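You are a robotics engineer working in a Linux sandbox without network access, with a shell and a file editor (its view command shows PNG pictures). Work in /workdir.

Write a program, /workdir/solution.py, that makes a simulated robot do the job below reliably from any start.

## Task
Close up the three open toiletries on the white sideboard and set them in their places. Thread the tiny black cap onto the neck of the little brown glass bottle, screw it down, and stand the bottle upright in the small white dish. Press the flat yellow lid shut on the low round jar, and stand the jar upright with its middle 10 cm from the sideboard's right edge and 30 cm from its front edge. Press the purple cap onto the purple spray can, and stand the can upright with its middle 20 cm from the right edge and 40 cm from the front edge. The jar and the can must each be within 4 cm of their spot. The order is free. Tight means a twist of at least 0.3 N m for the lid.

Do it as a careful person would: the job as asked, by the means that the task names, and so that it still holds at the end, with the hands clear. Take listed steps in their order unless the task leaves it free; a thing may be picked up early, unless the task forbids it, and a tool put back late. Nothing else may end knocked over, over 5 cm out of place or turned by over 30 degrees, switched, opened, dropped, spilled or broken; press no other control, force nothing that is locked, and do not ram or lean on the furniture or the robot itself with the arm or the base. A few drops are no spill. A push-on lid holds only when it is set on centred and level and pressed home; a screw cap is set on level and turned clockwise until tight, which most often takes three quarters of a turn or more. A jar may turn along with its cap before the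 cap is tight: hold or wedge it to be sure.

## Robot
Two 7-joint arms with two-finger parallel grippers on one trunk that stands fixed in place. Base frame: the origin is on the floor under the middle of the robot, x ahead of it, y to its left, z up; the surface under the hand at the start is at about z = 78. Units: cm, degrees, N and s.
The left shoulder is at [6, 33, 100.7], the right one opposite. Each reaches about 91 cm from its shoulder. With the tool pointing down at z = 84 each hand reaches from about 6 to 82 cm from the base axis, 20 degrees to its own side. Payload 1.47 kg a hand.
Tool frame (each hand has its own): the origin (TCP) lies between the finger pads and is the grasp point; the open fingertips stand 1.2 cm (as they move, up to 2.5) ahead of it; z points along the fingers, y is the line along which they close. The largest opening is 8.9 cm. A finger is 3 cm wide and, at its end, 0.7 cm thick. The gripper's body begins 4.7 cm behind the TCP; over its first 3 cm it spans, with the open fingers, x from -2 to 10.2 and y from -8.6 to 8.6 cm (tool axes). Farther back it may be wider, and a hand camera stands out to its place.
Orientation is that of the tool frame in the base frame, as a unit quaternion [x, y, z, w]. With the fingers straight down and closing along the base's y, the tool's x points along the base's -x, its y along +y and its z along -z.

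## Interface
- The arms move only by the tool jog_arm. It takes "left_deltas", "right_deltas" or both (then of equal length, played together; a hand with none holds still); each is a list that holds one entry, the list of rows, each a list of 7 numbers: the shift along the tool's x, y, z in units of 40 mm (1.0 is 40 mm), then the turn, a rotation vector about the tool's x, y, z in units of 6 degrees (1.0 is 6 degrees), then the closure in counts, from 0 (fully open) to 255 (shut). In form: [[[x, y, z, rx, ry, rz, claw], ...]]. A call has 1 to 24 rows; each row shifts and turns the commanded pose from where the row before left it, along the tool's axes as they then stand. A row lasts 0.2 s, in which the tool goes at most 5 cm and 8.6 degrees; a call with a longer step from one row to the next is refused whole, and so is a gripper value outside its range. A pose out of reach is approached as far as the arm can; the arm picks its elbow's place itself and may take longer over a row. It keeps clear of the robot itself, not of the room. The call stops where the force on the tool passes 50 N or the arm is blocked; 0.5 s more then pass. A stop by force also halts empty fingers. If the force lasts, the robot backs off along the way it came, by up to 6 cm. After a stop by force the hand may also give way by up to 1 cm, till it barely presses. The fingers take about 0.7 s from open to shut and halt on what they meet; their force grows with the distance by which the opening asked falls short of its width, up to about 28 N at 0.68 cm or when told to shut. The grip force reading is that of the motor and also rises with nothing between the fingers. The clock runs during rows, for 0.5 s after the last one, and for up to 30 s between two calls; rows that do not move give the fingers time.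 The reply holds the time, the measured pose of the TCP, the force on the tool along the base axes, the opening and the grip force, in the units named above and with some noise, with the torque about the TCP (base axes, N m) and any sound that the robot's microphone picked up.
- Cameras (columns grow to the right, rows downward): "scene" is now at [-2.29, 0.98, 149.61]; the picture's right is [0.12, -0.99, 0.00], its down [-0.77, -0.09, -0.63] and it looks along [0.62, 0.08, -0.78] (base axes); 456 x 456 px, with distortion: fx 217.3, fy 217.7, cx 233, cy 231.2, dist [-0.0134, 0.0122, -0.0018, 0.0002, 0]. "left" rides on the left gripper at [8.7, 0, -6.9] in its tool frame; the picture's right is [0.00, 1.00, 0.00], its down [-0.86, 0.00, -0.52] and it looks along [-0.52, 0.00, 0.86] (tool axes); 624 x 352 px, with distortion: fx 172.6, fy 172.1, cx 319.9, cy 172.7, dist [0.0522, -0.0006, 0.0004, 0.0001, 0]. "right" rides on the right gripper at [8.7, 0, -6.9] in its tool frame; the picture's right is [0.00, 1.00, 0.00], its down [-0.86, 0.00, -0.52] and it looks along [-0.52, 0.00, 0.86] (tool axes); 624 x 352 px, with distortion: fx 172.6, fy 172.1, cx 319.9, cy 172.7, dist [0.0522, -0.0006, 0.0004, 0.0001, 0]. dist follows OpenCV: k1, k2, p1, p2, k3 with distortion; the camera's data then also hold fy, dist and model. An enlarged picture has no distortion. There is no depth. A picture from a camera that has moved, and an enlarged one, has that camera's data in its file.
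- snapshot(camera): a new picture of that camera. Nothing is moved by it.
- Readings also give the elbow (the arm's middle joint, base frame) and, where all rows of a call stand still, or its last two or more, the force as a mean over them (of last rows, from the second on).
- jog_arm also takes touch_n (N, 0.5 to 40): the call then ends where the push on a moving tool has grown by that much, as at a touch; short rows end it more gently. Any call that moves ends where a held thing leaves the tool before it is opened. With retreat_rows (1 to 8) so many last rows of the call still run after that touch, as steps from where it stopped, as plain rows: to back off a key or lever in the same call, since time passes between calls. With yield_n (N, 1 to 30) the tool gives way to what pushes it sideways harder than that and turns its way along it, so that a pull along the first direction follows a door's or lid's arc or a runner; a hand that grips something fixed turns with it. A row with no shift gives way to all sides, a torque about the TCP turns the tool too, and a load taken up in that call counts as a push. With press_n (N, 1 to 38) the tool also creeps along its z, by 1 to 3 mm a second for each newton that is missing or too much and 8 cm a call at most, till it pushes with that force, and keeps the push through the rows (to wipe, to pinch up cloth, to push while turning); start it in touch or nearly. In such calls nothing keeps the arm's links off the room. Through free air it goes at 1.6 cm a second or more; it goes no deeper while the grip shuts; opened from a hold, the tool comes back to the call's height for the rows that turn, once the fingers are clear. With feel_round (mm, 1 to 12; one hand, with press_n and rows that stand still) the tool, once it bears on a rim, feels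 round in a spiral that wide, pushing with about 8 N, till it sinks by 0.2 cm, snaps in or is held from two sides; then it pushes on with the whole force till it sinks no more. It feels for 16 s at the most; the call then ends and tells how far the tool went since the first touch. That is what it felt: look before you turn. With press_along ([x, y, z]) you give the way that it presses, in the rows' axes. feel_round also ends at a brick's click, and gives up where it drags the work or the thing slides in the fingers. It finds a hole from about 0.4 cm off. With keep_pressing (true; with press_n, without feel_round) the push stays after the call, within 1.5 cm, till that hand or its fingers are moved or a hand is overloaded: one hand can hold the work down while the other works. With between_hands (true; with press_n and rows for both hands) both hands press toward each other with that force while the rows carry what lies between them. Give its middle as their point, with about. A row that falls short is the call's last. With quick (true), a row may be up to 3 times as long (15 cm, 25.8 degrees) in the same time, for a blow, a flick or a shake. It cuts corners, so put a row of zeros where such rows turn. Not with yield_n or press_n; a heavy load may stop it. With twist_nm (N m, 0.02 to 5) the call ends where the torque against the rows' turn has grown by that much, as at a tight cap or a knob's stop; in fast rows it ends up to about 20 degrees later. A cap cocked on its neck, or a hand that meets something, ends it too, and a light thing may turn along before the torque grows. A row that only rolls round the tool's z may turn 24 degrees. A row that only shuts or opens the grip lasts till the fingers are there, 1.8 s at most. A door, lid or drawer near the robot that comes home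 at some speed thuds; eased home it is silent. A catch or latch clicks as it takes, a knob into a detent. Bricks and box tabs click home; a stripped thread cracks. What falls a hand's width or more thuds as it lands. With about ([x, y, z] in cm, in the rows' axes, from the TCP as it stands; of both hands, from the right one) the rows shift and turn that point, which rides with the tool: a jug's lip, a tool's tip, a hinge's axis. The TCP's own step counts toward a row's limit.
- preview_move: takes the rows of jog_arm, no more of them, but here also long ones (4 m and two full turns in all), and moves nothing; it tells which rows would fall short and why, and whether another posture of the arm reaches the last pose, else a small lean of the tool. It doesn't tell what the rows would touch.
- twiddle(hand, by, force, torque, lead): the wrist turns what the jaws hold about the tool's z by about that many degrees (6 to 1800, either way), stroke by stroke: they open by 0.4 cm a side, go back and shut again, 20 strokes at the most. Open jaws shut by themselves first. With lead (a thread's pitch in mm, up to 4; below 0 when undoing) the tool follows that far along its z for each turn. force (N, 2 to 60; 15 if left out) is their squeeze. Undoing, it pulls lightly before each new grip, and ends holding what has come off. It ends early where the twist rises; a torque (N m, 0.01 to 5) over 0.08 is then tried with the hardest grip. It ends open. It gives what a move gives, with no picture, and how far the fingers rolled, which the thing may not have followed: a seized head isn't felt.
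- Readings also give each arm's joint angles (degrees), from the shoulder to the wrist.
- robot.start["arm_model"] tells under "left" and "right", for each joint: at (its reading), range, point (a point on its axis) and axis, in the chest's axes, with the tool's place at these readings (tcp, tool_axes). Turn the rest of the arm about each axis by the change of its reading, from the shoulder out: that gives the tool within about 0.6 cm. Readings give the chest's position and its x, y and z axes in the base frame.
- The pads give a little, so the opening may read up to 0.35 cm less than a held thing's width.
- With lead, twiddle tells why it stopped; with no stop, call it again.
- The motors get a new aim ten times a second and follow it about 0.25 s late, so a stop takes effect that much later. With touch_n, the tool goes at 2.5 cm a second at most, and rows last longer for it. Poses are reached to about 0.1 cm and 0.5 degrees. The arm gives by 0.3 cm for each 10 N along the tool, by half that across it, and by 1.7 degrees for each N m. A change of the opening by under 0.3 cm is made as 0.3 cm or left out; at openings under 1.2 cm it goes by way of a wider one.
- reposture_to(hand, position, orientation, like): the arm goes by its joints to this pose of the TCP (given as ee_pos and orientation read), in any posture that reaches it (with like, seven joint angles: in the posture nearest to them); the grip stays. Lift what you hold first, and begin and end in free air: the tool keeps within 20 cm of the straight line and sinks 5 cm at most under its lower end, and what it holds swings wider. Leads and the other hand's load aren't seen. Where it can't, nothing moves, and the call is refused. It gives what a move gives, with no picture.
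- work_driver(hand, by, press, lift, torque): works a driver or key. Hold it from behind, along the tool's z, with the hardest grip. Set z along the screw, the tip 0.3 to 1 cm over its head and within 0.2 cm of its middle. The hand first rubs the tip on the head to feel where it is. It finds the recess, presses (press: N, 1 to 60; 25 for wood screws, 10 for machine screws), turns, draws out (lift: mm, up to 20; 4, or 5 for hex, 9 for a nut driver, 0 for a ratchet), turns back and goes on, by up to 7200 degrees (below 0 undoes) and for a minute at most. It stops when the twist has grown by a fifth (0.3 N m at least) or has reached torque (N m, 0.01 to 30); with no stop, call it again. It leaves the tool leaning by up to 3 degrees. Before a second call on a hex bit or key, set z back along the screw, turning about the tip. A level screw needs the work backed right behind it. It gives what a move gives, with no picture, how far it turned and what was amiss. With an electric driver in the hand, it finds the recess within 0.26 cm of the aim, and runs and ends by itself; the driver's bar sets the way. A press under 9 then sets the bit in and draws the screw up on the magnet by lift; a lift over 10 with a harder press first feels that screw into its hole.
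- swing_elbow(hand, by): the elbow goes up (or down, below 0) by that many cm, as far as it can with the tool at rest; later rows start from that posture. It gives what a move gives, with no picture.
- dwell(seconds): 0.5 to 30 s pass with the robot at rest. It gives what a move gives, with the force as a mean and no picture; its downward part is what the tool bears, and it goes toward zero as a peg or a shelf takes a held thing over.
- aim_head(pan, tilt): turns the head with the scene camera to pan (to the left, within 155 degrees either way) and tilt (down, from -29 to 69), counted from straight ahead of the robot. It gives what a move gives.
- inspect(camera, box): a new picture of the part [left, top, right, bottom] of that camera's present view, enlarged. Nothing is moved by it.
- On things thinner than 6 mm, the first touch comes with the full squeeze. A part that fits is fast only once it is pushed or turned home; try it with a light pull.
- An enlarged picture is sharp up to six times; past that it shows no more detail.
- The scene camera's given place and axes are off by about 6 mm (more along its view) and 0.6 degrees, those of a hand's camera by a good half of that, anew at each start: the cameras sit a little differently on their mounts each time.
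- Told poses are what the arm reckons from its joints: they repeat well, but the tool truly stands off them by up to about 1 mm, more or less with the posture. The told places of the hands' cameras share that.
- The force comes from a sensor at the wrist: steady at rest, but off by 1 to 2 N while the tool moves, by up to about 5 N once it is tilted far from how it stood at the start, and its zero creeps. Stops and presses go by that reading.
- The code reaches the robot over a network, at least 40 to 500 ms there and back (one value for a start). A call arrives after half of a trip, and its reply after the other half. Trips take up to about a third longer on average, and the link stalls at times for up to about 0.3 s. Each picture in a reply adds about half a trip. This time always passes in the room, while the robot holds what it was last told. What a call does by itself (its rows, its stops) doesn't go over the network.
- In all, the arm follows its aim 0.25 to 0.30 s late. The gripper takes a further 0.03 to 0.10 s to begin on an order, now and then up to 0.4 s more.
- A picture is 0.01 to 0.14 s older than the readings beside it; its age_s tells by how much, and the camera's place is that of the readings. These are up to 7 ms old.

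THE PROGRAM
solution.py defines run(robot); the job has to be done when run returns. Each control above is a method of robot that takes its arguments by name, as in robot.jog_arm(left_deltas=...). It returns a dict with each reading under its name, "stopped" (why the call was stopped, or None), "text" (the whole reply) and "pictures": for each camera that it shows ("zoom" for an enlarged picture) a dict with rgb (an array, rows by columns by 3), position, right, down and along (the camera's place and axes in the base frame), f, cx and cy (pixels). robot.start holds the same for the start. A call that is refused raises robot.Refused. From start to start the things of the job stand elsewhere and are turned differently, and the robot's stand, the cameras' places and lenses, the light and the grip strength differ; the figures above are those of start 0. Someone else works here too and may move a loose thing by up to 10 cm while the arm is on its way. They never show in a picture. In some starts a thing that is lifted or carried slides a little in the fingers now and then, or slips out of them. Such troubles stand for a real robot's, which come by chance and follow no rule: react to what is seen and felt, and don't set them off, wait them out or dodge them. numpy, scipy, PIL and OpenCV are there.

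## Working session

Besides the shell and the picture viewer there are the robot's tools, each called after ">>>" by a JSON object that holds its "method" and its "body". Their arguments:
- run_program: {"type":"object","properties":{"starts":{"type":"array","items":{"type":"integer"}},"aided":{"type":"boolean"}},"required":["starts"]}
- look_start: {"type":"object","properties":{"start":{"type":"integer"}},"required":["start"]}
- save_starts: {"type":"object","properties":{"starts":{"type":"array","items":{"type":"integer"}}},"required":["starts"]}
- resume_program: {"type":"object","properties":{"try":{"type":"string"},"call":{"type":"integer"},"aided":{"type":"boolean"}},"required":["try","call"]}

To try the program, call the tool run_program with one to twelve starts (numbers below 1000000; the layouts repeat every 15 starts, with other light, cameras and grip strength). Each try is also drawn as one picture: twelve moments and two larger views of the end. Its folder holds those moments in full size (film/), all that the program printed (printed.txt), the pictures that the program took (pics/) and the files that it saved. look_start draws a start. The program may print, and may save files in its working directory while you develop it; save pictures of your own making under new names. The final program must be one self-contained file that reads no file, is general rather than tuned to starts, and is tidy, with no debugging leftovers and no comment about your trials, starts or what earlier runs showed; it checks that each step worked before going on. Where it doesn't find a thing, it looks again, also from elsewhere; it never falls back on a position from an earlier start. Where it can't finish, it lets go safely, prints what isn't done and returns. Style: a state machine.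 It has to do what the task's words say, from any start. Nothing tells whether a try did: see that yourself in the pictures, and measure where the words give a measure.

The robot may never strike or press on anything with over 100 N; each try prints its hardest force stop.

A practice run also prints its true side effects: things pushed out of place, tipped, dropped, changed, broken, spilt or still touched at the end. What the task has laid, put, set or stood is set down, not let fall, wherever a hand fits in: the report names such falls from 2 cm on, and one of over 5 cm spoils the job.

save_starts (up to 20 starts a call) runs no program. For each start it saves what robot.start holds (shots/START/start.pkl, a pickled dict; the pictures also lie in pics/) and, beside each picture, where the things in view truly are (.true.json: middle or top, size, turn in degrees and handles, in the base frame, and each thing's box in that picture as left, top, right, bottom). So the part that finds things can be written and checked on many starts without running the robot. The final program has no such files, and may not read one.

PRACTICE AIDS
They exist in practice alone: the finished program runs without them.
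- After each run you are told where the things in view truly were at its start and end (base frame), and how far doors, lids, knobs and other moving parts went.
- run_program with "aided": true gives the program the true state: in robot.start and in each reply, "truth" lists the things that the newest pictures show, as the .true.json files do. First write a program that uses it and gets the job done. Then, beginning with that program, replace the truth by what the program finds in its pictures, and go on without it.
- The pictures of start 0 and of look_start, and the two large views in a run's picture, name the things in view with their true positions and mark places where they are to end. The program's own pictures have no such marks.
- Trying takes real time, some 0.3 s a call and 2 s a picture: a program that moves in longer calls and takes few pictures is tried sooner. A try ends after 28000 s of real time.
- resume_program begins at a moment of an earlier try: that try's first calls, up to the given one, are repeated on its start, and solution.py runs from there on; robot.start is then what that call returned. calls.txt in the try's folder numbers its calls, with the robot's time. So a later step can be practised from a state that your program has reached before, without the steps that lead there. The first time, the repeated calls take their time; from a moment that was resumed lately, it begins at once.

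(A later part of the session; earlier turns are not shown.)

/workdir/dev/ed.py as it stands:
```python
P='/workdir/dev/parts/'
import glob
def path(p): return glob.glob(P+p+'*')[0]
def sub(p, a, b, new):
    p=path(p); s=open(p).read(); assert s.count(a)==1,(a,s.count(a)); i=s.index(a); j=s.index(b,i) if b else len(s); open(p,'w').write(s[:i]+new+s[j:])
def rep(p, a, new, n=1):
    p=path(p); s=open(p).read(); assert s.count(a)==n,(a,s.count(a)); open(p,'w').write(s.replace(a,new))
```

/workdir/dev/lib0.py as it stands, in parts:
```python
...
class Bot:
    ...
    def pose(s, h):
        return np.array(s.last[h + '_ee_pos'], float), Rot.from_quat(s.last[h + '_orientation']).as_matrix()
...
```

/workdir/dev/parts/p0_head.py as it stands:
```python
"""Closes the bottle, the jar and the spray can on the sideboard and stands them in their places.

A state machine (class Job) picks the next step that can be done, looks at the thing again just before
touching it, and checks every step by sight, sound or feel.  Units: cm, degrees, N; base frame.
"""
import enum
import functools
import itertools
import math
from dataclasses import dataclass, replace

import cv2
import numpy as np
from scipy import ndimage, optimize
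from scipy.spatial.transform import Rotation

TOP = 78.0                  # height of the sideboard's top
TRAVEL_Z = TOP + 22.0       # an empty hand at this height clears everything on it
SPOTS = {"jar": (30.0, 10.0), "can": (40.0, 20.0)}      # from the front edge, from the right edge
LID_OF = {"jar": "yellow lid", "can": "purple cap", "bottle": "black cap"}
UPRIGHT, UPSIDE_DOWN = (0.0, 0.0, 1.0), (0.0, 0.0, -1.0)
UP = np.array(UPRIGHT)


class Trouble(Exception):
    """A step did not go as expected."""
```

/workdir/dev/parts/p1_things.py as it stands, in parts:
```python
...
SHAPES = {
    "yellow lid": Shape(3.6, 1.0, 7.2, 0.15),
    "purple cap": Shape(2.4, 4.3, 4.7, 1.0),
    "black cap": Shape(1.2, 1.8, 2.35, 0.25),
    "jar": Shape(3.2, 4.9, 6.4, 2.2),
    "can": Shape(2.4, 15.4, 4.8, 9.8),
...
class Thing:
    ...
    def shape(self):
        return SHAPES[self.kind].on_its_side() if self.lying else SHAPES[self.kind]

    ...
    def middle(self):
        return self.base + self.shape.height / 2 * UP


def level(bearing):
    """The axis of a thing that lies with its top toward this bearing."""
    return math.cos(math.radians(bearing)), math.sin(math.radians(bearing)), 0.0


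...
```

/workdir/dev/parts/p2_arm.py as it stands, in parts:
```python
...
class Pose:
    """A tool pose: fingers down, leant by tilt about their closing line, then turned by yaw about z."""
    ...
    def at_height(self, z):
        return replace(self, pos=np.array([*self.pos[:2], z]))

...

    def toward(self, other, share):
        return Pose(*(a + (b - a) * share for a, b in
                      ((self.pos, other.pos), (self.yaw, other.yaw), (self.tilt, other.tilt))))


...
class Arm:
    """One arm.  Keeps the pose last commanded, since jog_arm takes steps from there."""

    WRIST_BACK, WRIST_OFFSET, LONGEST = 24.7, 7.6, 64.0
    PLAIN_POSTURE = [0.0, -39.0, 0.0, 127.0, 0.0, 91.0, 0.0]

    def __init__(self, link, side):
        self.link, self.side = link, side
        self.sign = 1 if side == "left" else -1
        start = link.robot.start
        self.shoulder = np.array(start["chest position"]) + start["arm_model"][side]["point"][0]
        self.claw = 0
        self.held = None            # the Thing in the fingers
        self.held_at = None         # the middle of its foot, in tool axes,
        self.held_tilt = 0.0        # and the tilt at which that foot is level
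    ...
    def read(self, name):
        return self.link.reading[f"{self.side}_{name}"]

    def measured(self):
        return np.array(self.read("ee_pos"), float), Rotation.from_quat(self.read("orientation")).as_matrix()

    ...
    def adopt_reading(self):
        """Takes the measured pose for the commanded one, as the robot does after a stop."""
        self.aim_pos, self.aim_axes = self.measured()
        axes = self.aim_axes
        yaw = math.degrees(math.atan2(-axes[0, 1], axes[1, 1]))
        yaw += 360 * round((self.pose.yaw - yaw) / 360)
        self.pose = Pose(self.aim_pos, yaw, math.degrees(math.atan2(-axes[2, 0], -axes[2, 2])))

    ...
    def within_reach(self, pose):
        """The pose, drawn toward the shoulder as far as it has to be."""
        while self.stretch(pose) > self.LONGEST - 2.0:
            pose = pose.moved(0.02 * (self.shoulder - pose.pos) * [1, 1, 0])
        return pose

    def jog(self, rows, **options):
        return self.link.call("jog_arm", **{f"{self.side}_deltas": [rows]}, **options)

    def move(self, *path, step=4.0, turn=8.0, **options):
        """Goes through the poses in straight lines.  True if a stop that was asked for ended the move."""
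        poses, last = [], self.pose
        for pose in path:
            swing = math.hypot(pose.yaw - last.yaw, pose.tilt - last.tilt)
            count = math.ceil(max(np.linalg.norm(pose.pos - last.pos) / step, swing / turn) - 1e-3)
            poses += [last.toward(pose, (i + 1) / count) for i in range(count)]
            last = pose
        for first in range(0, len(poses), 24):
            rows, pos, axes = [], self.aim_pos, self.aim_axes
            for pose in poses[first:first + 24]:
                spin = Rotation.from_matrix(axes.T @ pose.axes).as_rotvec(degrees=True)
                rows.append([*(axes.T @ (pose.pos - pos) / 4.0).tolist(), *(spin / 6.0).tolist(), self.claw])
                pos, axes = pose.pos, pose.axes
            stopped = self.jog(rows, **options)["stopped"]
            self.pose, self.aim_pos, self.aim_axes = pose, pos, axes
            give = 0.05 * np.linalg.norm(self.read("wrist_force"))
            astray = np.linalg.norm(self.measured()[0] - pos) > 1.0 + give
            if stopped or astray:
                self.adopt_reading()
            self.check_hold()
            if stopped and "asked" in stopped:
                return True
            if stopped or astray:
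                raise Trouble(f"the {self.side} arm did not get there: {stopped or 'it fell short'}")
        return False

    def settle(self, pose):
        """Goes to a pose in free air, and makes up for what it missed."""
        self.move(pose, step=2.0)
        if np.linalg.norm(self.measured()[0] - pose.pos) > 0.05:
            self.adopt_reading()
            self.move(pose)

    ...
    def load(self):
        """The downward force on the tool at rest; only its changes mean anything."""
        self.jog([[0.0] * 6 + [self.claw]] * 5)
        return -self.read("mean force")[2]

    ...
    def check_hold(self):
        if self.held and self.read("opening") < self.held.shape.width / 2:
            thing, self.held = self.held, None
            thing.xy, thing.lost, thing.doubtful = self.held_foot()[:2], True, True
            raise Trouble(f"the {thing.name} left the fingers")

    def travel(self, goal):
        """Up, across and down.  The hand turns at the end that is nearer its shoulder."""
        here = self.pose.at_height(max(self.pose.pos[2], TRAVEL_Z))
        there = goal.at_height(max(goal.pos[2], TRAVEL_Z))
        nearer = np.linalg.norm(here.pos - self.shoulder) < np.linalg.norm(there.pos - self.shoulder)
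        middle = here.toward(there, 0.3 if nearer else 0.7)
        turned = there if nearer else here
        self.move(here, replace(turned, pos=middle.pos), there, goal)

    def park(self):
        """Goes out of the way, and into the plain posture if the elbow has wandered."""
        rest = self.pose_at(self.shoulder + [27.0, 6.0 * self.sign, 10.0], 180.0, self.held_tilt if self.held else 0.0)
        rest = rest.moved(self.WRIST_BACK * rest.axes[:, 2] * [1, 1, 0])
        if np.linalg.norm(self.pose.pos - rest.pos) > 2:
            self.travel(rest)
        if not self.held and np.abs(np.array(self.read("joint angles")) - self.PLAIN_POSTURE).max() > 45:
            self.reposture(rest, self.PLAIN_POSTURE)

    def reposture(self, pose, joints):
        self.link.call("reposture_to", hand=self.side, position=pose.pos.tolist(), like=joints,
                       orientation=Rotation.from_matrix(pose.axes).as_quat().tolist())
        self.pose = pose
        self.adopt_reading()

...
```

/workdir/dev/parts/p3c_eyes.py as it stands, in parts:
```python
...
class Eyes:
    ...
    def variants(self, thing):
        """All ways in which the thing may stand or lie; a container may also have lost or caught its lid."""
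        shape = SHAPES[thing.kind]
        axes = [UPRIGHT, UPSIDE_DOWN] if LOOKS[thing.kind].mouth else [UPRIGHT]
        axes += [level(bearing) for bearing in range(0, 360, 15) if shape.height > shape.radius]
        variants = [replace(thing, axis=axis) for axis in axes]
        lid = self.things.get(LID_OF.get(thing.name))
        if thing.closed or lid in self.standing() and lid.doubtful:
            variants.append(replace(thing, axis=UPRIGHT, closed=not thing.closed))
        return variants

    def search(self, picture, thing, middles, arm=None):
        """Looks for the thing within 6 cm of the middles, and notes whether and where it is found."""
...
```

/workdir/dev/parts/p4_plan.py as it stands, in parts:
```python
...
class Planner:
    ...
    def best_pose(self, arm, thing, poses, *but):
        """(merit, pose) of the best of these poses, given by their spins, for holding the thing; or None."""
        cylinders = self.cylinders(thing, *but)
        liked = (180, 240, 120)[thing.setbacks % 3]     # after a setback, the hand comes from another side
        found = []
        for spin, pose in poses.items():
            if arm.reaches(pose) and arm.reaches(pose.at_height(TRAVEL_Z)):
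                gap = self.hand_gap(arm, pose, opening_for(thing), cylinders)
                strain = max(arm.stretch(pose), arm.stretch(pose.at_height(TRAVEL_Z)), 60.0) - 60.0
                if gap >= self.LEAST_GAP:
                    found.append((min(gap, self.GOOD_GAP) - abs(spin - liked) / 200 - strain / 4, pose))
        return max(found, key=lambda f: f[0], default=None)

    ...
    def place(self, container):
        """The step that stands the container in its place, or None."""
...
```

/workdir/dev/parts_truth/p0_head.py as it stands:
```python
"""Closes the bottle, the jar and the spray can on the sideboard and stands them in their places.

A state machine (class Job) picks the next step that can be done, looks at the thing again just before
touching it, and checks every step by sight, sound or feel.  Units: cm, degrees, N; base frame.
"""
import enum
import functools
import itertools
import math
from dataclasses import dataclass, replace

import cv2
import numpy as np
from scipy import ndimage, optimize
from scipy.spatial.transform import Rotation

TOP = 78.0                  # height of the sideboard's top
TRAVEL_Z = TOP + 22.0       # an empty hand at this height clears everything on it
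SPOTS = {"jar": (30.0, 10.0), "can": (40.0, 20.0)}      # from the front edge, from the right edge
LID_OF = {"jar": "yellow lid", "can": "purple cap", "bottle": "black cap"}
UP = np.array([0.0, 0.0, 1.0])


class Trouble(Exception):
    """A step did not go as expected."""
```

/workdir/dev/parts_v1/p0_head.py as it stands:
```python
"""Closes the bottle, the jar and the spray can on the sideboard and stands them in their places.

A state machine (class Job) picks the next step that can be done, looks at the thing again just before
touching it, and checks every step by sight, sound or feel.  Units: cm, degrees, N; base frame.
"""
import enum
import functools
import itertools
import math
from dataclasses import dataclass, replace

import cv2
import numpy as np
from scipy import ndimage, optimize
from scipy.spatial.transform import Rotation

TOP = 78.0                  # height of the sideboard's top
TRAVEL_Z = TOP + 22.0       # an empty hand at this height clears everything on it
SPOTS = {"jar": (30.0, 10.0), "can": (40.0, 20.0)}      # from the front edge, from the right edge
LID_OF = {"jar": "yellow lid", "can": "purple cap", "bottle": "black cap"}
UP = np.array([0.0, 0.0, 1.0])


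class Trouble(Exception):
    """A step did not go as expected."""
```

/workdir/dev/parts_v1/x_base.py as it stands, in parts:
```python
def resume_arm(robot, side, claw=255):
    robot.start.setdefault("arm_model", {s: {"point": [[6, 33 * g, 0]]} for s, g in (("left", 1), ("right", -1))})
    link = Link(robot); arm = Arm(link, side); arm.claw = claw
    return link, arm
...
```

```bash
cd /workdir && ls runs | tail -12; grep -n "TROUBLE" runs/034_start3/log.txt | head; grep -n "TROUBLE" runs/034_start5/log.txt | head; grep -A2 -n "^#1\(3[6-9]\|4[0-6]\) " runs/034_start3/log.txt | cut -c1-520 | head -60; cat dev/parts/x3.py dev/parts/x_base.py dev/xb.sh
```

```text
028_start13
028_start7
029_start3
030_start6
030_start9
031_start14
031_start5
032_start2
033_start14
034_start3
034_start5
035_start3
200:@ TROUBLE the black cap is not where it was expected
406:@ TROUBLE the right arm did not get there: it fell short
415:@ TROUBLE the right arm did not get there: it fell short
424:@ TROUBLE the right arm did not get there: it fell short
433:@ TROUBLE the right arm did not get there: it fell short
442:@ TROUBLE the right arm did not get there: it fell short
451:@ TROUBLE the right arm did not get there: it fell short
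460:@ TROUBLE the right arm did not get there: it fell short
469:@ TROUBLE the right arm did not get there: it fell short
478:@ TROUBLE the right arm did not get there: it fell short
515:@ TROUBLE the can is not where it was expected
757:@ TROUBLE the hand met something on its way down to the can
881:@ TROUBLE the left arm did not get there: it fell short
1344:@ TROUBLE the bottle is not where it was expected
381:#136 jog_arm {'right_deltas': '4 rows sum [5.85, -0.21, 12.48, 0.0, 0.0, 0.0] claw 118'}
382-    {'stopped': None, 'time_s': 320.2, 'ee_pos': [47.99, 1.85, 86.13], 'wrist_force': [-0.8, -1.0, -0.3], 'ft_torque': [0.14, -0.13, 0.07], 'opening': 4.79, 'grip_force': 0.0, 'joint angles': [173.6, -40.5, -113.2, 107.9, -66.2, 73.4, -56.7]}
383-    right joints allow a turn about the tool's z of: [230.0, -120.0]
384:#137 inspect {'camera': 'right', 'box': [279, 116, 360, 187]}
385-@ sight right black cap 0.9 fit 0.60 [48.79  1.37]  [ 0.2  -0.02]
386:#138 jog_arm {'right_deltas': '1 rows sum [-0.13, -0.01, 0.06, 0.0, 0.0, 0.0] claw 118'}
387-    {'stopped': None, 'time_s': 321.6, 'ee_pos': [48.1, 1.75, 86.13], 'wrist_force': [-0.9, -0.9, -0.1], 'ft_torque': [0.13, -0.13, 0.08], 'opening': 4.79, 'grip_force': 0.1, 'joint angles': [173.4, -40.4, -113.2, 108.0, -66.2, 73.2, -56.8]}
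388-    right joints allow a turn about the tool's z of: [230.0, -120.0]
389:#139 jog_arm {'right_deltas': '1 rows sum [-0.06, 0.09, -0.07, 0.07, -0.39, -0.14] claw 118'}
390-    {'stopped': None, 'time_s': 322.6, 'ee_pos': [48.19, 1.75, 86.23], 'wrist_force': [-0.8, -0.9, -0.5], 'ft_torque': [0.12, -0.13, 0.07], 'opening': 4.79, 'grip_force': 0.1, 'joint angles': [173.9, -40.6, -113.4, 107.4, -66.2, 73.9, -57.1]}
391-    right joints allow a turn about the tool's z of: [230.0, -120.0]
--
393:#140 jog_arm {'right_deltas': '11 rows sum [2.16, 0.0, 4.62, 0.0, 0.0, 0.0] claw 118', 'touch_n': 5}
394-    {'stopped': None, 'time_s': 325.6, 'ee_pos': [48.17, 1.85, 81.1], 'wrist_force': [-0.6, -0.7, -0.2], 'ft_torque': [0.1, -0.07, 0.06], 'opening': 4.79, 'grip_force': 0.1, 'joint angles': [175.2, -47.8, -115.2, 108.1, -73.8, 73.4, -52.2]}
395-    right joints allow a turn about the tool's z of: [220.0, -120.0]
396:#141 jog_arm {'right_deltas': '1 rows sum [0.0, 0.0, 0.0, 0.0, 0.0, 0.0] claw 255'}
397-    {'stopped': None, 'time_s': 327.6, 'ee_pos': [48.17, 1.84, 81.1], 'wrist_force': [-0.9, -0.7, -0.2], 'mean force': [-0.67, -0.9, -0.16], 'ft_torque': [0.09, -0.12, 0.07], 'opening': 2.35, 'grip_force': 28.4, 'joint angles': [175.2, -47.8, -115.2, 108.2, -73.8, 73.4, -52.2]}
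398-    right joints allow a turn about the tool's z of: [220.0, -120.0]
--
400:#142 jog_arm {'right_deltas': '7 rows sum [-2.74, 0.0, -5.87, 0.0, 0.0, 0.0] claw 255'}
401-    {'stopped': None, 'time_s': 330.0, 'ee_pos': [48.17, 1.86, 87.59], 'wrist_force': [-0.7, -1.3, 0.0], 'ft_torque': [0.18, -0.09, 0.1], 'opening': 2.35, 'grip_force': 27.9, 'joint angles': [171.6, -42.8, -108.7, 106.5, -67.8, 77.9, -57.0]}
402-    right joints allow a turn about the tool's z of: [230.0, -120.0]
403:#143 jog_arm {'right_deltas': '24 rows sum [-2.39, 1.51, 1.11, 58.28, 0.0, 124.97] claw 255'}
404-    {'stopped': None, 'time_s': 332.1, 'ee_pos': [48.46, 0.75, 87.59], 'wrist_force': [-1.1, -0.8, -0.1], 'ft_torque': [0.13, -0.14, 0.08], 'opening': 2.35, 'grip_force': 28.4, 'joint angles': [175.5, -70.6, -90.2, 90.3, -81.4, 112.6, -26.0]}
405-    right hand out of reach, approached as far as the arm can: row 7 (row 7: joint 1 at its end (1 is at the shoulder); short by 0.1 cm and 6.0 degrees) | right joints allow a turn about the tool's z of: [200.0, -150.0]
--
408:#144 jog_arm {'right_deltas': '1 rows sum [0.0, 0.0, 0.0, 0.0, 0.0, 0.0] claw 255'}
409-    {'stopped': None, 'time_s': 333.1, 'ee_pos': [48.42, 0.77, 87.59], 'wrist_force': [-1.2, -0.8, 0.2], 'mean force': [-1.21, -0.7, 0.05], 'ft_torque': [0.14, -0.15, 0.09], 'opening': 2.35, 'grip_force': 27.7, 'joint angles': [175.4, -70.6, -90.2, 90.3, -81.3, 112.5, -26.0]}
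410-    right joints allow a turn about the tool's z of: [200.0, -150.0]
--
412:#145 jog_arm {'right_deltas': '24 rows sum [-33.78, -28.03, -8.57, 35.64, 0.09, 75.98] claw 255'}
413-    {'stopped': None, 'time_s': 334.1, 'ee_pos': [48.54, 0.59, 89.69], 'wrist_force': [-1.6, -1.0, 0.2], 'ft_torque': [0.18, -0.19, 0.1], 'opening': 2.35, 'grip_force': 28.3, 'joint angles': [175.1, -70.1, -87.7, 89.2, -80.9, 114.6, -26.4]}
414-    right hand out of reach, approached as far as the arm can: row 1 (row 1: joint 1 at its end (1 is at the shoulder); short by 1.0 cm and 0.0 degrees) | right joints allow a turn about the tool's z of: [200.0, -140.0]
--
417:#146 jog_arm {'right_deltas': '1 rows sum [0.0, 0.0, 0.0, 0.0, 0.0, 0.0] claw 255'}
418-    {'stopped': None, 'time_s': 335.1, 'ee_pos': [48.52, 0.63, 89.71], 'wrist_force': [-1.3, -1.0, -0.2], 'mean force': [-1.24, -0.79, -0.22], 'ft_torque': [0.15, -0.17, 0.1], 'opening': 2.35, 'grip_force': 28.2, 'joint angles': [175.2, -70.1, -87.7, 89.2, -80.9, 114.6, -26.4]}
419-    right joints allow a turn about the tool's z of: [200.0, -140.0]
def run(robot):
    link, arm = resume_arm(robot, "right")
    def tell(tag): print(tag, np.round(arm.measured()[0], 1), round(arm.pose.yaw), np.round(arm.read("joint angles")).astype(int).tolist(), arm.read("elbow"), arm.read("opening"), link.reading["time_s"])
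    tell("start")
    goal = Pose(np.array([49.3, -1.9, 87.6]), -173.8 + 360 * round((arm.pose.yaw + 36) / 360), 25.0)
    for k in range(3):
        try:
            arm.move(goal, step=0.6, turn=2.0); tell("slow ok"); break
        except Trouble as t: tell("slow short")
    try: arm.move(arm.pose.at_height(105.0), step=0.6); tell("rise ok")
    except Trouble as t: tell("rise short")
    link.call("swing_elbow", hand="right", by=-6.0); tell("swung")
    j = np.array(arm.read("joint angles"))
    j[:3] = j[0] - 180 * np.sign(j[0]), -j[1], j[2] - 180 * np.sign(j[2])
    arm.reposture(arm.pose, j.tolist()); tell("unwound")
    print([l for l in link.reading["text"].split("\n") if not l.startswith(("left_", "right_", "time_s", "chest", "head", "truth"))])

def resume_arm(robot, side, claw=255):
    robot.start.setdefault("arm_model", {s: {"point": [[6, 33 * g, 0]]} for s, g in (("left", 1), ("right", -1))})
    link = Link(robot); arm = Arm(link, side); arm.claw = claw
    return link, arm
def force(arm): return np.array(arm.read("wrist_force"))
cd /workdir/dev/parts; cat p0_head.py p1_things.py p2_arm.py x_base.py $1 > /workdir/solution.py
```

```bash
cd /workdir && cat dev/jt.py; python - <<'E'
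import re
L=open('runs/034_start3/log.txt').read().split('\n')
for i,l in enumerate(L[:410]):
    if l.startswith('@ STATE') or l.startswith('@ TOPPLE'): print(l[:110])
    if l.startswith('#') and ('right_deltas' in l or "'right'" in l and 'inspect' not in l):
        m=re.search(r"'ee_pos': (\[[^]]*\]).*'joint angles': (\[[^]]*\])",L[i+1])
        if m and 'rows sum [0.0, 0.0, 0.0, 0.0, 0.0, 0.0]' not in l: print('   ',l[:5],re.sub(r".*'(\d+ rows sum.*) claw.*",r'\1',l)[:70],m[1],m[2])
E
```

```text
import sys,re,ast
side=sys.argv[2]; on=False; cur=None
for l in open(sys.argv[1]+'/log.txt'):
    if l.startswith('@ STEP'): print(l.strip()); 
    if l.startswith('#'): cur=l
    if l.startswith("    {'") and side+'_deltas' in cur or l.startswith("    {'") and f"'hand': '{side}'" in cur:
        d=ast.literal_eval(l.strip())
        n=int(cur.split()[0][1:])
        if int(sys.argv[3])<=n<=int(sys.argv[4]) and 'sum [0.0, 0.0, 0.0, 0.0, 0.0, 0.0]' not in cur: print(n,d['time_s'],d['ee_pos'],d['joint angles'])
@ STATE survey 1.2 
    #3 jo 24 rows sum [-1.36, -19.31, 3.68, 0.0, 0.0, 146.32] [33.27, -37.19, 110.94] [6.3, -39.0, -9.6, 126.6, -6.0, 92.0, -34.8]
    #4 jo 6 rows sum [-0.66, 1.62, 0.29, 0.0, 0.0, 46.21] [32.96, -39.01, 110.57] [-7.0, -38.5, -3.6, 127.4, -2.1, 91.0, 2.6]
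@ STATE calibrate 16.6 
    #31 j 23 rows sum [2.87, 20.53, 10.69, 0.0, 0.0, -140.47] [55.58, -26.1, 99.8] [36.3, 5.8, -29.7, 105.7, 2.9, 69.6, -122.1]
    #33 j 9 rows sum [22.1, 7.54, 0.0, 0.0, 0.0, -27.17] [46.8, -4.37, 99.85] [48.4, 4.5, -13.8, 106.6, 1.1, 69.0, -120.7]
    #35 j 9 rows sum [-8.47, -7.7, 16.0, 0.0, 0.0, 13.28] [50.98, -15.06, 83.84] [43.7, 14.1, -22.5, 123.5, 7.6, 43.8, -125.5]
    #37 j 24 rows sum [-0.45, 9.64, -16.0, 0.0, 0.0, 133.83] [55.39, -26.1, 99.81] [33.6, 5.2, -26.8, 106.3, 2.7, 69.4, -2.0]
    #39 j 9 rows sum [-4.62, -23.35, 0.0, 0.0, 0.0, -27.82] [46.34, -3.96, 99.83] [46.2, 4.1, -10.9, 107.0, 1.0, 68.9, -0.8]
    #41 j 9 rows sum [-2.59, 11.26, 16.0, 0.0, 0.0, 13.45] [50.55, -14.7, 83.83] [36.6, 12.9, -14.6, 124.3, 4.9, 43.3, -3.6]
    #43 j 24 rows sum [8.76, -4.88, -16.0, 0.0, 0.0, 134.36] [55.47, -26.1, 99.82] [26.7, 4.9, -19.6, 106.3, 1.8, 69.1, 118.4]
    #45 j 9 rows sum [-21.86, 8.37, 0.0, 0.0, 0.0, -27.35] [46.79, -4.04, 99.87] [39.6, 4.7, -4.3, 106.1, 0.3, 69.1, 119.9]
    #47 j 8 rows sum [10.76, -3.29, 16.0, 0.0, 0.0, 12.95] [50.97, -14.47, 83.88] [31.1, 13.4, -8.9, 123.1, 2.9, 43.8, 117.8]
    #49 j 21 rows sum [21.92, 17.94, -26.69, 0.0, 0.0, -85.07] [32.93, -39.08, 110.53] [43.2, -50.1, -31.6, 125.8, -23.7, 98.9, 30.1]
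@ STATE survey 117.5 
@ TOPPLE black cap lay ('left', Pose(pos=array([51.72820437, -0.94592237, 81.11847038]), yaw=69.41500232704865
@ STATE approach 117.5 ('black cap', 'left', 25.0, [48.4, 1.0, 78.0], 'h 29.56', 'turned 0')
@ STATE take 142.1 ('black cap', 'left', 25.0, [48.4, 1.0, 78.0], 'h 4.47', 'turned 0')
@ STATE carry 146.6 ('black cap', 'left', 25.0, [48.4, 1.0, 78.0], 'h -0.01', 'turned 0')
@ STATE turn_over 152.8 ('black cap', 'left', 25.0, [48.4, 1.0, 78.0], 'h 2.86', 'turned 0')
@ STATE set_down 156.8 ('black cap', 'left', 25.0, [48.4, 1.0, 78.0], 'h 0.29', 'turned 0')
@ STATE recover 161.2 ('black cap', 'left', 25.0, [48.4, 1.0, 78.0], 'h 4.12', 'turned 0')
@ STATE survey 161.2 
@ STATE choose 167.1 
@ STATE examine 167.1 ('black cap', 'left', 25.0, [48.4, 1.0, 78.0], 'h 29.60', 'turned 0')
@ STATE look_around 190.8 
@ STATE choose 197.9 
@ STATE examine 197.9 
@ STATE look_around 218.4 
@ STATE choose 225.6 
@ STATE examine 225.6 
@ STATE look_around 245.3 
@ STATE choose 253.3 
@ STATE examine 253.3 
@ STATE look_around 272.2 
@ STATE choose 279.4 
@ STATE examine 279.4 
@ TOPPLE black cap invert ('right', Pose(pos=array([48.21818285,  2.04834805, 81.11847038]), yaw=-36.000000000
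@ STATE approach 309.4 ('black cap', 'right', 25.0, [48.5, -2.0, 78.0], 'h 29.42', 'turned 0')
    #133  24 rows sum [15.03, 13.47, 2.71, -33.61, -24.96, -151.62] [42.91, -12.37, 103.6] [111.3, -32.9, -55.0, 123.1, -51.2, 85.3, -73.8]
    #134  4 rows sum [5.32, 14.75, 1.65, 0.0, 0.0, 0.0] [48.26, 1.99, 99.99] [172.4, -26.4, -110.2, 97.9, -49.9, 81.1, -70.8]
    #136  4 rows sum [5.85, -0.21, 12.48, 0.0, 0.0, 0.0] [47.99, 1.85, 86.13] [173.6, -40.5, -113.2, 107.9, -66.2, 73.4, -56.7]
    #138  1 rows sum [-0.13, -0.01, 0.06, 0.0, 0.0, 0.0] [48.1, 1.75, 86.13] [173.4, -40.4, -113.2, 108.0, -66.2, 73.2, -56.8]
    #139  1 rows sum [-0.06, 0.09, -0.07, 0.07, -0.39, -0.14] [48.19, 1.75, 86.23] [173.9, -40.6, -113.4, 107.4, -66.2, 73.9, -57.1]
@ STATE take 322.6 ('black cap', 'right', 25.0, [48.5, -2.0, 78.0], 'h 5.11', 'turned 0')
    #140  11 rows sum [2.16, 0.0, 4.62, 0.0, 0.0, 0.0] [48.17, 1.85, 81.1] [175.2, -47.8, -115.2, 108.1, -73.8, 73.4, -52.2]
@ STATE carry 327.6 ('black cap', 'right', 25.0, [48.5, -2.0, 78.0], 'h -0.02', 'turned 0')
    #142  7 rows sum [-2.74, 0.0, -5.87, 0.0, 0.0, 0.0] [48.17, 1.86, 87.59] [171.6, -42.8, -108.7, 106.5, -67.8, 77.9, -57.0]
    #143  24 rows sum [-2.39, 1.51, 1.11, 58.28, 0.0, 124.97] [48.46, 0.75, 87.59] [175.5, -70.6, -90.2, 90.3, -81.4, 112.6, -26.0]
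@ STATE recover 332.1 ('black cap', 'right', 25.0, [48.5, -2.0, 78.0], 'h 6.47', 'turned 0')
```

```bash
cd /workdir && cat > dev/parts/x4.py <<'E'
def run(robot):
    link, arm = resume_arm(robot, "right", 118)
    def tell(tag): print(tag, np.round(arm.measured()[0], 1), round(arm.pose.yaw), round(arm.pose.tilt), np.round(arm.read("joint angles")).astype(int).tolist(), arm.read("elbow"), link.reading["time_s"])
    tell("start")
    try:
        arm.reposture(arm.pose, [30, 0, -15, 110, 0, 70, arm.read("joint angles")[6]]); tell("plain")
    except Trouble as t: print(t)
    try:
        arm.move(arm.pose.at_height(86)); tell("down")
        arm.move(arm.pose.at_height(81.2), step=0.5); tell("down")
        arm.move(arm.pose.at_height(87.6), step=1); tell("up")
        arm.move(Pose(np.array([49.3, -1.9, 87.6]), -173.8 + 360 * round((arm.pose.yaw + 36) / 360), 25.0), step=2, turn=6); tell("turned")
    except Trouble as t: print(t); tell("short")
E
bash dev/xb.sh x4.py; sed -n 130,137p runs/034_start3/calls.txt | cut -c1-150
```

```text
130 304.9 s jog_arm
131 309.4 s reposture_to
132 310.8 s jog_arm
133 316.4 s jog_arm
134 318.1 s jog_arm
135 318.3 s inspect
136 320.2 s jog_arm
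137 320.5 s inspect
```

>>> {"method": "resume_program", "body": {"try": "034_start3", "call": 134, "aided": true}}

```text
start 3: the program ran to its end; ended at 334 s after 5 calls; force stops 0; side effects: none; picture: runs/036_start3/film.png
truly, at the start (base frame, cm): oil dropper bottle middle [61.0, 6.1, 82.0], turned -155.0 degrees; trinket dish middle [77.3, -4.3, 79.2], turned 4.0 degrees; body butter jar middle [62.5, -17.6, 80.5], turned -180.0 degrees; white sideboard top top [73.0, 40.0, 78.0], turned -90.0 degrees; hair spray can middle [52.3, 24.2, 85.7], turned 50.0 degrees; lid middle [51.0, 15.0, 80.1], turned -90.0 degrees; lid middle [51.0, -15.0, 78.5], turned -90.0 degrees; lid middle [52.0, 0.0, 78.9], turned -90.0 degrees
truly, at the end (base frame, cm): oil dropper bottle middle [61.0, 6.1, 82.0], turned -155.0 degrees; trinket dish middle [77.3, -4.3, 79.2], turned 4.0 degrees; body butter jar middle [62.5, -17.6, 80.5], turned -180.0 degrees; white sideboard top top [73.0, 40.0, 78.0], turned -90.0 degrees; hair spray can middle [52.3, 24.2, 85.7], turned 50.0 degrees; lid middle [48.7, 1.3, 79.2], turned 53.0 degrees; lid middle [51.0, -15.0, 78.5], turned -90.0 degrees; lid middle [51.0, 15.0, 80.1], turned -90.0 degrees; sideboard right door middle [40.2, -6.6, 45.9], turned to 0.0 degrees (shut 0.0, open 88.0); hairbrush middle [77.4, 29.0, 79.6], turned 1.0 degrees
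truly, parts that move: sideboard right door turns from 0 (shut) to 88 (open) degrees: 0 at the start, 0 to 0 on the way, 0 at the end; sideboard top drawer slides from 0 (shut) to 400 (open) mm: 0 at the start, 0 to 0 on the way, 0 at the end
start [ 48.3   2.  100. ] -36 25 [172, -26, -110, 98, -50, 81, -71] [21.2, -30.11, 126.09] 318.1
plain [ 48.3   2.  100. ] -36 25 [50, 12, -1, 100, -26, 68, -85] [13.19, -24.58, 128.32] 321.5
down [48.3  2.  86. ] -36 25 [49, 21, -1, 110, -32, 50, -75] [16.3, -21.49, 126.2] 323.1
down [48.3  1.9 81.2] -36 25 [49, 26, -2, 112, -34, 45, -72] [17.7, -19.99, 124.83] 325.9
up [48.3  1.9 87.6] -36 25 [48, 19, 0, 110, -31, 52, -76] [15.91, -22.11, 126.6] 328.1
turned [49.3 -1.8 87.6] -174 25 [43, 37, -17, 80, 19, 88, 17] [22.89, -19.18, 121.01] 333.4
```

```bash
cd /workdir && python - <<'E'
import re,glob,ast
for run in sorted(glob.glob('runs/0[2-3]*')):
    try: L=open(run+'/log.txt').read().split('\n')
    except OSError: continue
    st='';prev={'left':0,'right':0};out=[]
    for i,l in enumerate(L):
        if l.startswith('@ STATE'): st=l.split()[2]
        if l.startswith('#') and 'inspect' not in l and i+1<len(L):
            side='left' if 'left_deltas' in l or "'hand': 'left'" in l else 'right'
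            m=re.search(r"'ee_pos': (\[[^]]*\]).*'joint angles': (\[[^]]*\])",L[i+1])
            if m:
                q=ast.literal_eval(m[2])
                if abs(q[0])>100 and abs(prev[side])<=100 or abs(q[0])>150 and abs(prev[side])<=150: out.append(f"{st}:{side[0]}{l.split()[0]}:{prev[side]:.0f}->{q[0]:.0f} z{ast.literal_eval(m[1])[2]:.0f}")
                prev[side]=q[0]
    if out: print(run[5:],' '.join(out)[:330])
E
```

```text
020_start11 approach:r#134:100->114 z91 carry:r#142:122->167 z86
020_start8 carry:r#163:-90->-101 z84
021_start12 approach:l#324:1->107 z100 take:l#330:134->150 z83 carry:l#334:145->163 z86
028_start0 calibrate:l#22:86->104 z100 calibrate:l#28:97->136 z111
028_start12 approach:l#241:-6->107 z100 carry:l#252:145->162 z86
029_start3 survey:r#105:41->122 z111 carry:r#288:56->169 z100
030_start6 calibrate:l#28:90->136 z111
030_start9 survey:l#249:0->-136 z111
031_start5 survey:l#315:-18->-128 z111
032_start2 calibrate:l#22:87->110 z100 calibrate:l#28:99->134 z111
033_start14 approach:r#136:44->118 z104 approach:r#137:118->174 z100 examine:r#202:58->136 z111 examine:l#217:28->102 z105 examine:l#218:102->157 z100
034_start3 examine:l#74:81->115 z100 examine:l#80:66->105 z100 examine:l#86:96->153 z100 examine:l#92:66->103 z100 examine:l#98:98->153 z100 examine:l#104:67->102 z100 examine:l#110:98->153 z100 examine:l#116:67->103 z100 examine:l#122:98->153 z100 examine:l#128:66->102 z100 approach:r#133:43->111 z104 approach:r#134:111->172 z100 carry:r#
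034_start5 examine:l#75:80->129 z111 examine:r#79:86->104 z100 examine:r#85:72->110 z100 examine:r#88:110->159 z100 examine:r#95:98->104 z100 examine:l#120:50->154 z100 examine:l#127:97->107 z100 examine:l#197:68->103 z100 examine:l#301:40->104 z107 examine:l#302:104->150 z100 examine:l#492:40->101 z106 examine:l#495:126->164 z100
```

```bash
cd /workdir/dev && cat > e14.py <<'E'
from ed import *
rep('p0','import enum\n','import contextlib\nimport enum\n')
rep('p2','''    def toward(self, other, share):''','''    def rows_to(self, other, step, turn):
        """How many rows of this step and turn lead to the other pose."""
        swing = math.hypot(other.yaw - self.yaw, other.tilt - self.tilt)
        return max(np.linalg.norm(other.pos - self.pos) / step, swing / turn)

    def toward(self, other, share):''')
sub('p2','    def move(self, *path','    def settle(','''    def move(self, *path, step=4.0, turn=8.0, patience=4, **options):
        """Goes through the poses in straight lines.  True if a stop that was asked for ended the move.

        Where the arm falls short it goes on slowly, which gives the elbow time to find another place."""
        poses = []
        for last, pose in zip((self.pose, *path), path):
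            count = math.ceil(last.rows_to(pose, step, turn) - 1e-3)
            poses += [last.toward(pose, (i + 1) / count) for i in range(count)]
        for first in range(0, len(poses), 24):
            part = poses[first:first + 24]
            stopped = self.jog(self.rows_through(part), **options)["stopped"]
            self.pose, self.aim_pos, self.aim_axes = part[-1], part[-1].pos, part[-1].axes
            astray = self.astray()
            if stopped or astray:
                self.pose = part[len(part) // 2]
                self.adopt_reading()
            self.check_hold()
            if stopped and "asked" in stopped:
                return True
            if stopped or astray and not patience:
                raise Trouble(f"the {self.side} arm did not get there: {stopped or 'it fell short'}")
            if astray:
                nearest = first + int(np.argmin([self.pose.rows_to(pose, step, turn) for pose in part]))
                return self.move(*poses[nearest:], step=min(step, 0.6), turn=2.0, patience=patience - 1, **options)
        return False

    def rows_through(self, poses):
        rows, pos, axes = [], self.aim_pos, self.aim_axes
        for pose in poses:
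            spin = Rotation.from_matrix(axes.T @ pose.axes).as_rotvec(degrees=True)
            rows.append([*(axes.T @ (pose.pos - pos) / 4.0).tolist(), *(spin / 6.0).tolist(), self.claw])
            pos, axes = pose.pos, pose.axes
        return rows

    def astray(self):
        """Whether the tool is farther from its commanded pose than the arm gives under its load."""
        pos, axes = self.measured()
        return (np.linalg.norm(pos - self.aim_pos) > 1.0 + 0.05 * np.linalg.norm(self.read("wrist_force"))
                or math.degrees(Rotation.from_matrix(axes.T @ self.aim_axes).magnitude())
                > 4.0 + 2.0 * np.linalg.norm(self.read("ft_torque")))

''')
rep('p2','''        self.move(here, replace(turned, pos=middle.pos), there, goal)
''','''        self.move(here, replace(turned, pos=middle.pos), there)
        if abs(self.read("joint angles")[0]) > self.WOUND_UP:
            self.straighten()
        self.move(there, goal)
''')
sub('p2','        if not self.held and np.abs(np.array(self.read("joint angles"))','    def reposture(','''        if np.abs(np.array(self.read("joint angles")) - self.PLAIN_POSTURE).max() > 20:
            self.straighten()

    def straighten(self):
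        """An arm with an empty hand goes into the plain posture, well above the things, if there is a way."""
        if not self.held:
            self.move(self.within_reach(self.pose.at_height(max(self.pose.pos[2], TRAVEL_Z + 6.0))))
            with contextlib.suppress(Trouble):
                self.reposture(self.pose, self.PLAIN_POSTURE[:6] + [self.read("joint angles")[6]])

''')
rep('p2','''    PLAIN_POSTURE = [0.0, -39.0, 0.0, 127.0, 0.0, 91.0, 0.0]
''','''    PLAIN_POSTURE = [0.0, -39.0, 0.0, 127.0, 0.0, 91.0, 0.0]
    WOUND_UP = 100.0            # beyond this angle the first joint tends to run on into its stop
''')
rep('p4','''        found = []
        for arm, tilts in itertools.product(self.arms, self.QUARTER_TURNS):
''','''        found = []
        long = SHAPES[thing.kind].height > 12.0         # the palm would meet its end if the hand came in flat
        for arm, tilts in itertools.product(self.arms, self.QUARTER_TURNS[:1 if long else 2]):
''')
rep('p3c','''        axes += [level(bearing) for bearing in range(0, 360, 15) if shape.height > shape.radius]
''','''        if shape.height > shape.radius:
            axes += [level(bearing) for bearing in np.arange(0.0, 360.0, min(15.0, 90.0 / shape.height))]
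''')
E
python e14.py && cat t_mouth3.py t_pose.py; ls ../runs/034_start3/*exam0* ../runs/034_start5/*exam0* ../runs/033_start14/*exam0*
```

```text
from t_mouth2 import *
import itertools
fs=sorted(glob.glob('/workdir/runs/03[3-9]*/*exam0_blackcap.pkl'))
fs=[fs[0],fs[1],fs[3],fs[-1]]
for f in fs:
    ps=pics(f.replace('exam0','exam?')); t=ps[0].d['truth']['black cap']; c=np.array([*t['centre'][:2],TOP])
    print(f[14:],t['tilt'])
    for finest in (0.08,0.15):
      for r,st in ((None,0),(0.8,-0.3),(0.86,-0.3),(0.93,-0.3),(0.98,-0.3)):
        L=replace(LOOKS['black cap'],mouth=((r,0.0,'bright',st),) if r else ())
        out=[]
        for ax in [UPRIGHT,UPSIDE_DOWN,level(t['yaw']-90),level(t['yaw']+90)]:
            out.append('%.2f'%ps[0].refine(replace(L,axis=ax),c,1.2,finest=finest,others=ps[1:])[0])
        print('   ',finest,r,out)
    for ax in ([UPRIGHT] if not t['tilt'] else [level(t['yaw']-90),level(t['yaw']+90)]):
        foot=ps[0].refine(replace(L,axis=ax),c,1.2,finest=0.08,others=ps[1:])[1]
        mid=foot+UP*(0.9 if ax[2] else 1.2)
        print('     hollow',[np.round(h,2).tolist() for h in (hollow(p,'black cap',mid,np.array(ax)) for p in ps) if h[0]>0.15])
from t_mouth2 import *
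for f in sorted(sum((glob.glob('/workdir/runs/'+a+'/*exam0_*.pkl') for a in sys.argv[1:]),[])):
    ps=pics(f.replace('exam0','exam?')); k=os.path.basename(f)[:-4].split('_')[-1].replace('closed','')
    name=[n for n in SEARCH_ORDER if n.replace(' ','')==k][0]
    th=Thing(**{k:v for k,v in ps[0].d['things'][name].items()}); t=ps[0].d['truth'][name]
    shape=SHAPES[name]
    axes=[UPRIGHT,UPSIDE_DOWN] if LOOKS[name].mouth else [UPRIGHT]
    axes+=[level(b) for b in range(0,360,15) if shape.height>shape.radius]
    res=sorted((best_fit([replace(th,axis=a,closed=c)],ps,[th.base],3.0) for a in axes for c in ((False,True) if name in LID_OF else (False,))),key=lambda r:-r[0])
    fit,b=res[0]; seen=[]; out=[]
    for fit,v in res:
        key=(v.closed,'up' if v.upright else 'down' if not v.lying else 'lie' if not b.lying or np.dot(v.axis,b.axis)>0 else 'rev')
        if key not in seen: seen.append(key); out.append('%s%s %.2f'%('C-' if key[0] else '',key[1],fit))
    lid=ps[0].d['truth'].get(LID_OF.get(name)); on=lid and np.linalg.norm(np.subtract(lid['centre'],t['centre']))<8 and lid['centre'][2]>81.5
    print(f[14:].replace('exam0_','').ljust(38),'true',t['tilt'],'closed' if on else '','|',' '.join(out),(b.xy-t['centre'][:2]).round(1))
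../runs/033_start14/081_exam0_purplecap.pkl
../runs/033_start14/121_exam0_purplecap.pkl
../runs/033_start14/133_exam0_purplecap.pkl
../runs/033_start14/201_exam0_closedbottle.pkl
../runs/033_start14/225_exam0_can.pkl
../runs/033_start14/284_exam0_bottle.pkl
../runs/033_start14/296_exam0_blackcap.pkl
../runs/033_start14/318_exam0_can.pkl
../runs/034_start3/081_exam0_blackcap.pkl
../runs/034_start3/093_exam0_blackcap.pkl
../runs/034_start3/105_exam0_blackcap.pkl
../runs/034_start3/117_exam0_blackcap.pkl
../runs/034_start3/129_exam0_blackcap.pkl
../runs/034_start3/212_exam0_purplecap.pkl
../runs/034_start3/240_exam0_purplecap.pkl
../runs/034_start3/250_exam0_can.pkl
../runs/034_start3/260_exam0_bottle.pkl
../runs/034_start3/272_exam0_jar.pkl
../runs/034_start3/282_exam0_yellowlid.pkl
../runs/034_start3/294_exam0_purplecap.pkl
../runs/034_start3/306_exam0_dish.pkl
../runs/034_start3/337_exam0_purplecap.pkl
../runs/034_start3/365_exam0_purplecap.pkl
../runs/034_start3/404_exam0_closedcan.pkl
../runs/034_start3/434_exam0_closedcan.pkl
../runs/034_start3/474_exam0_closedjar.pkl
../runs/034_start5/064_exam0_can.pkl
../runs/034_start5/074_exam0_bottle.pkl
../runs/034_start5/086_exam0_jar.pkl
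../runs/034_start5/096_exam0_yellowlid.pkl
../runs/034_start5/108_exam0_purplecap.pkl
../runs/034_start5/118_exam0_dish.pkl
../runs/034_start5/128_exam0_blackcap.pkl
../runs/034_start5/168_exam0_closedcan.pkl
../runs/034_start5/198_exam0_closedcan.pkl
../runs/034_start5/238_exam0_closedjar.pkl
../runs/034_start5/278_exam0_closedcan.pkl
../runs/034_start5/317_exam0_closedcan.pkl
../runs/034_start5/439_exam0_closedbottle.pkl
../runs/034_start5/469_exam0_closedbottle.pkl
../runs/034_start5/500_exam0_closedbottle.pkl
```

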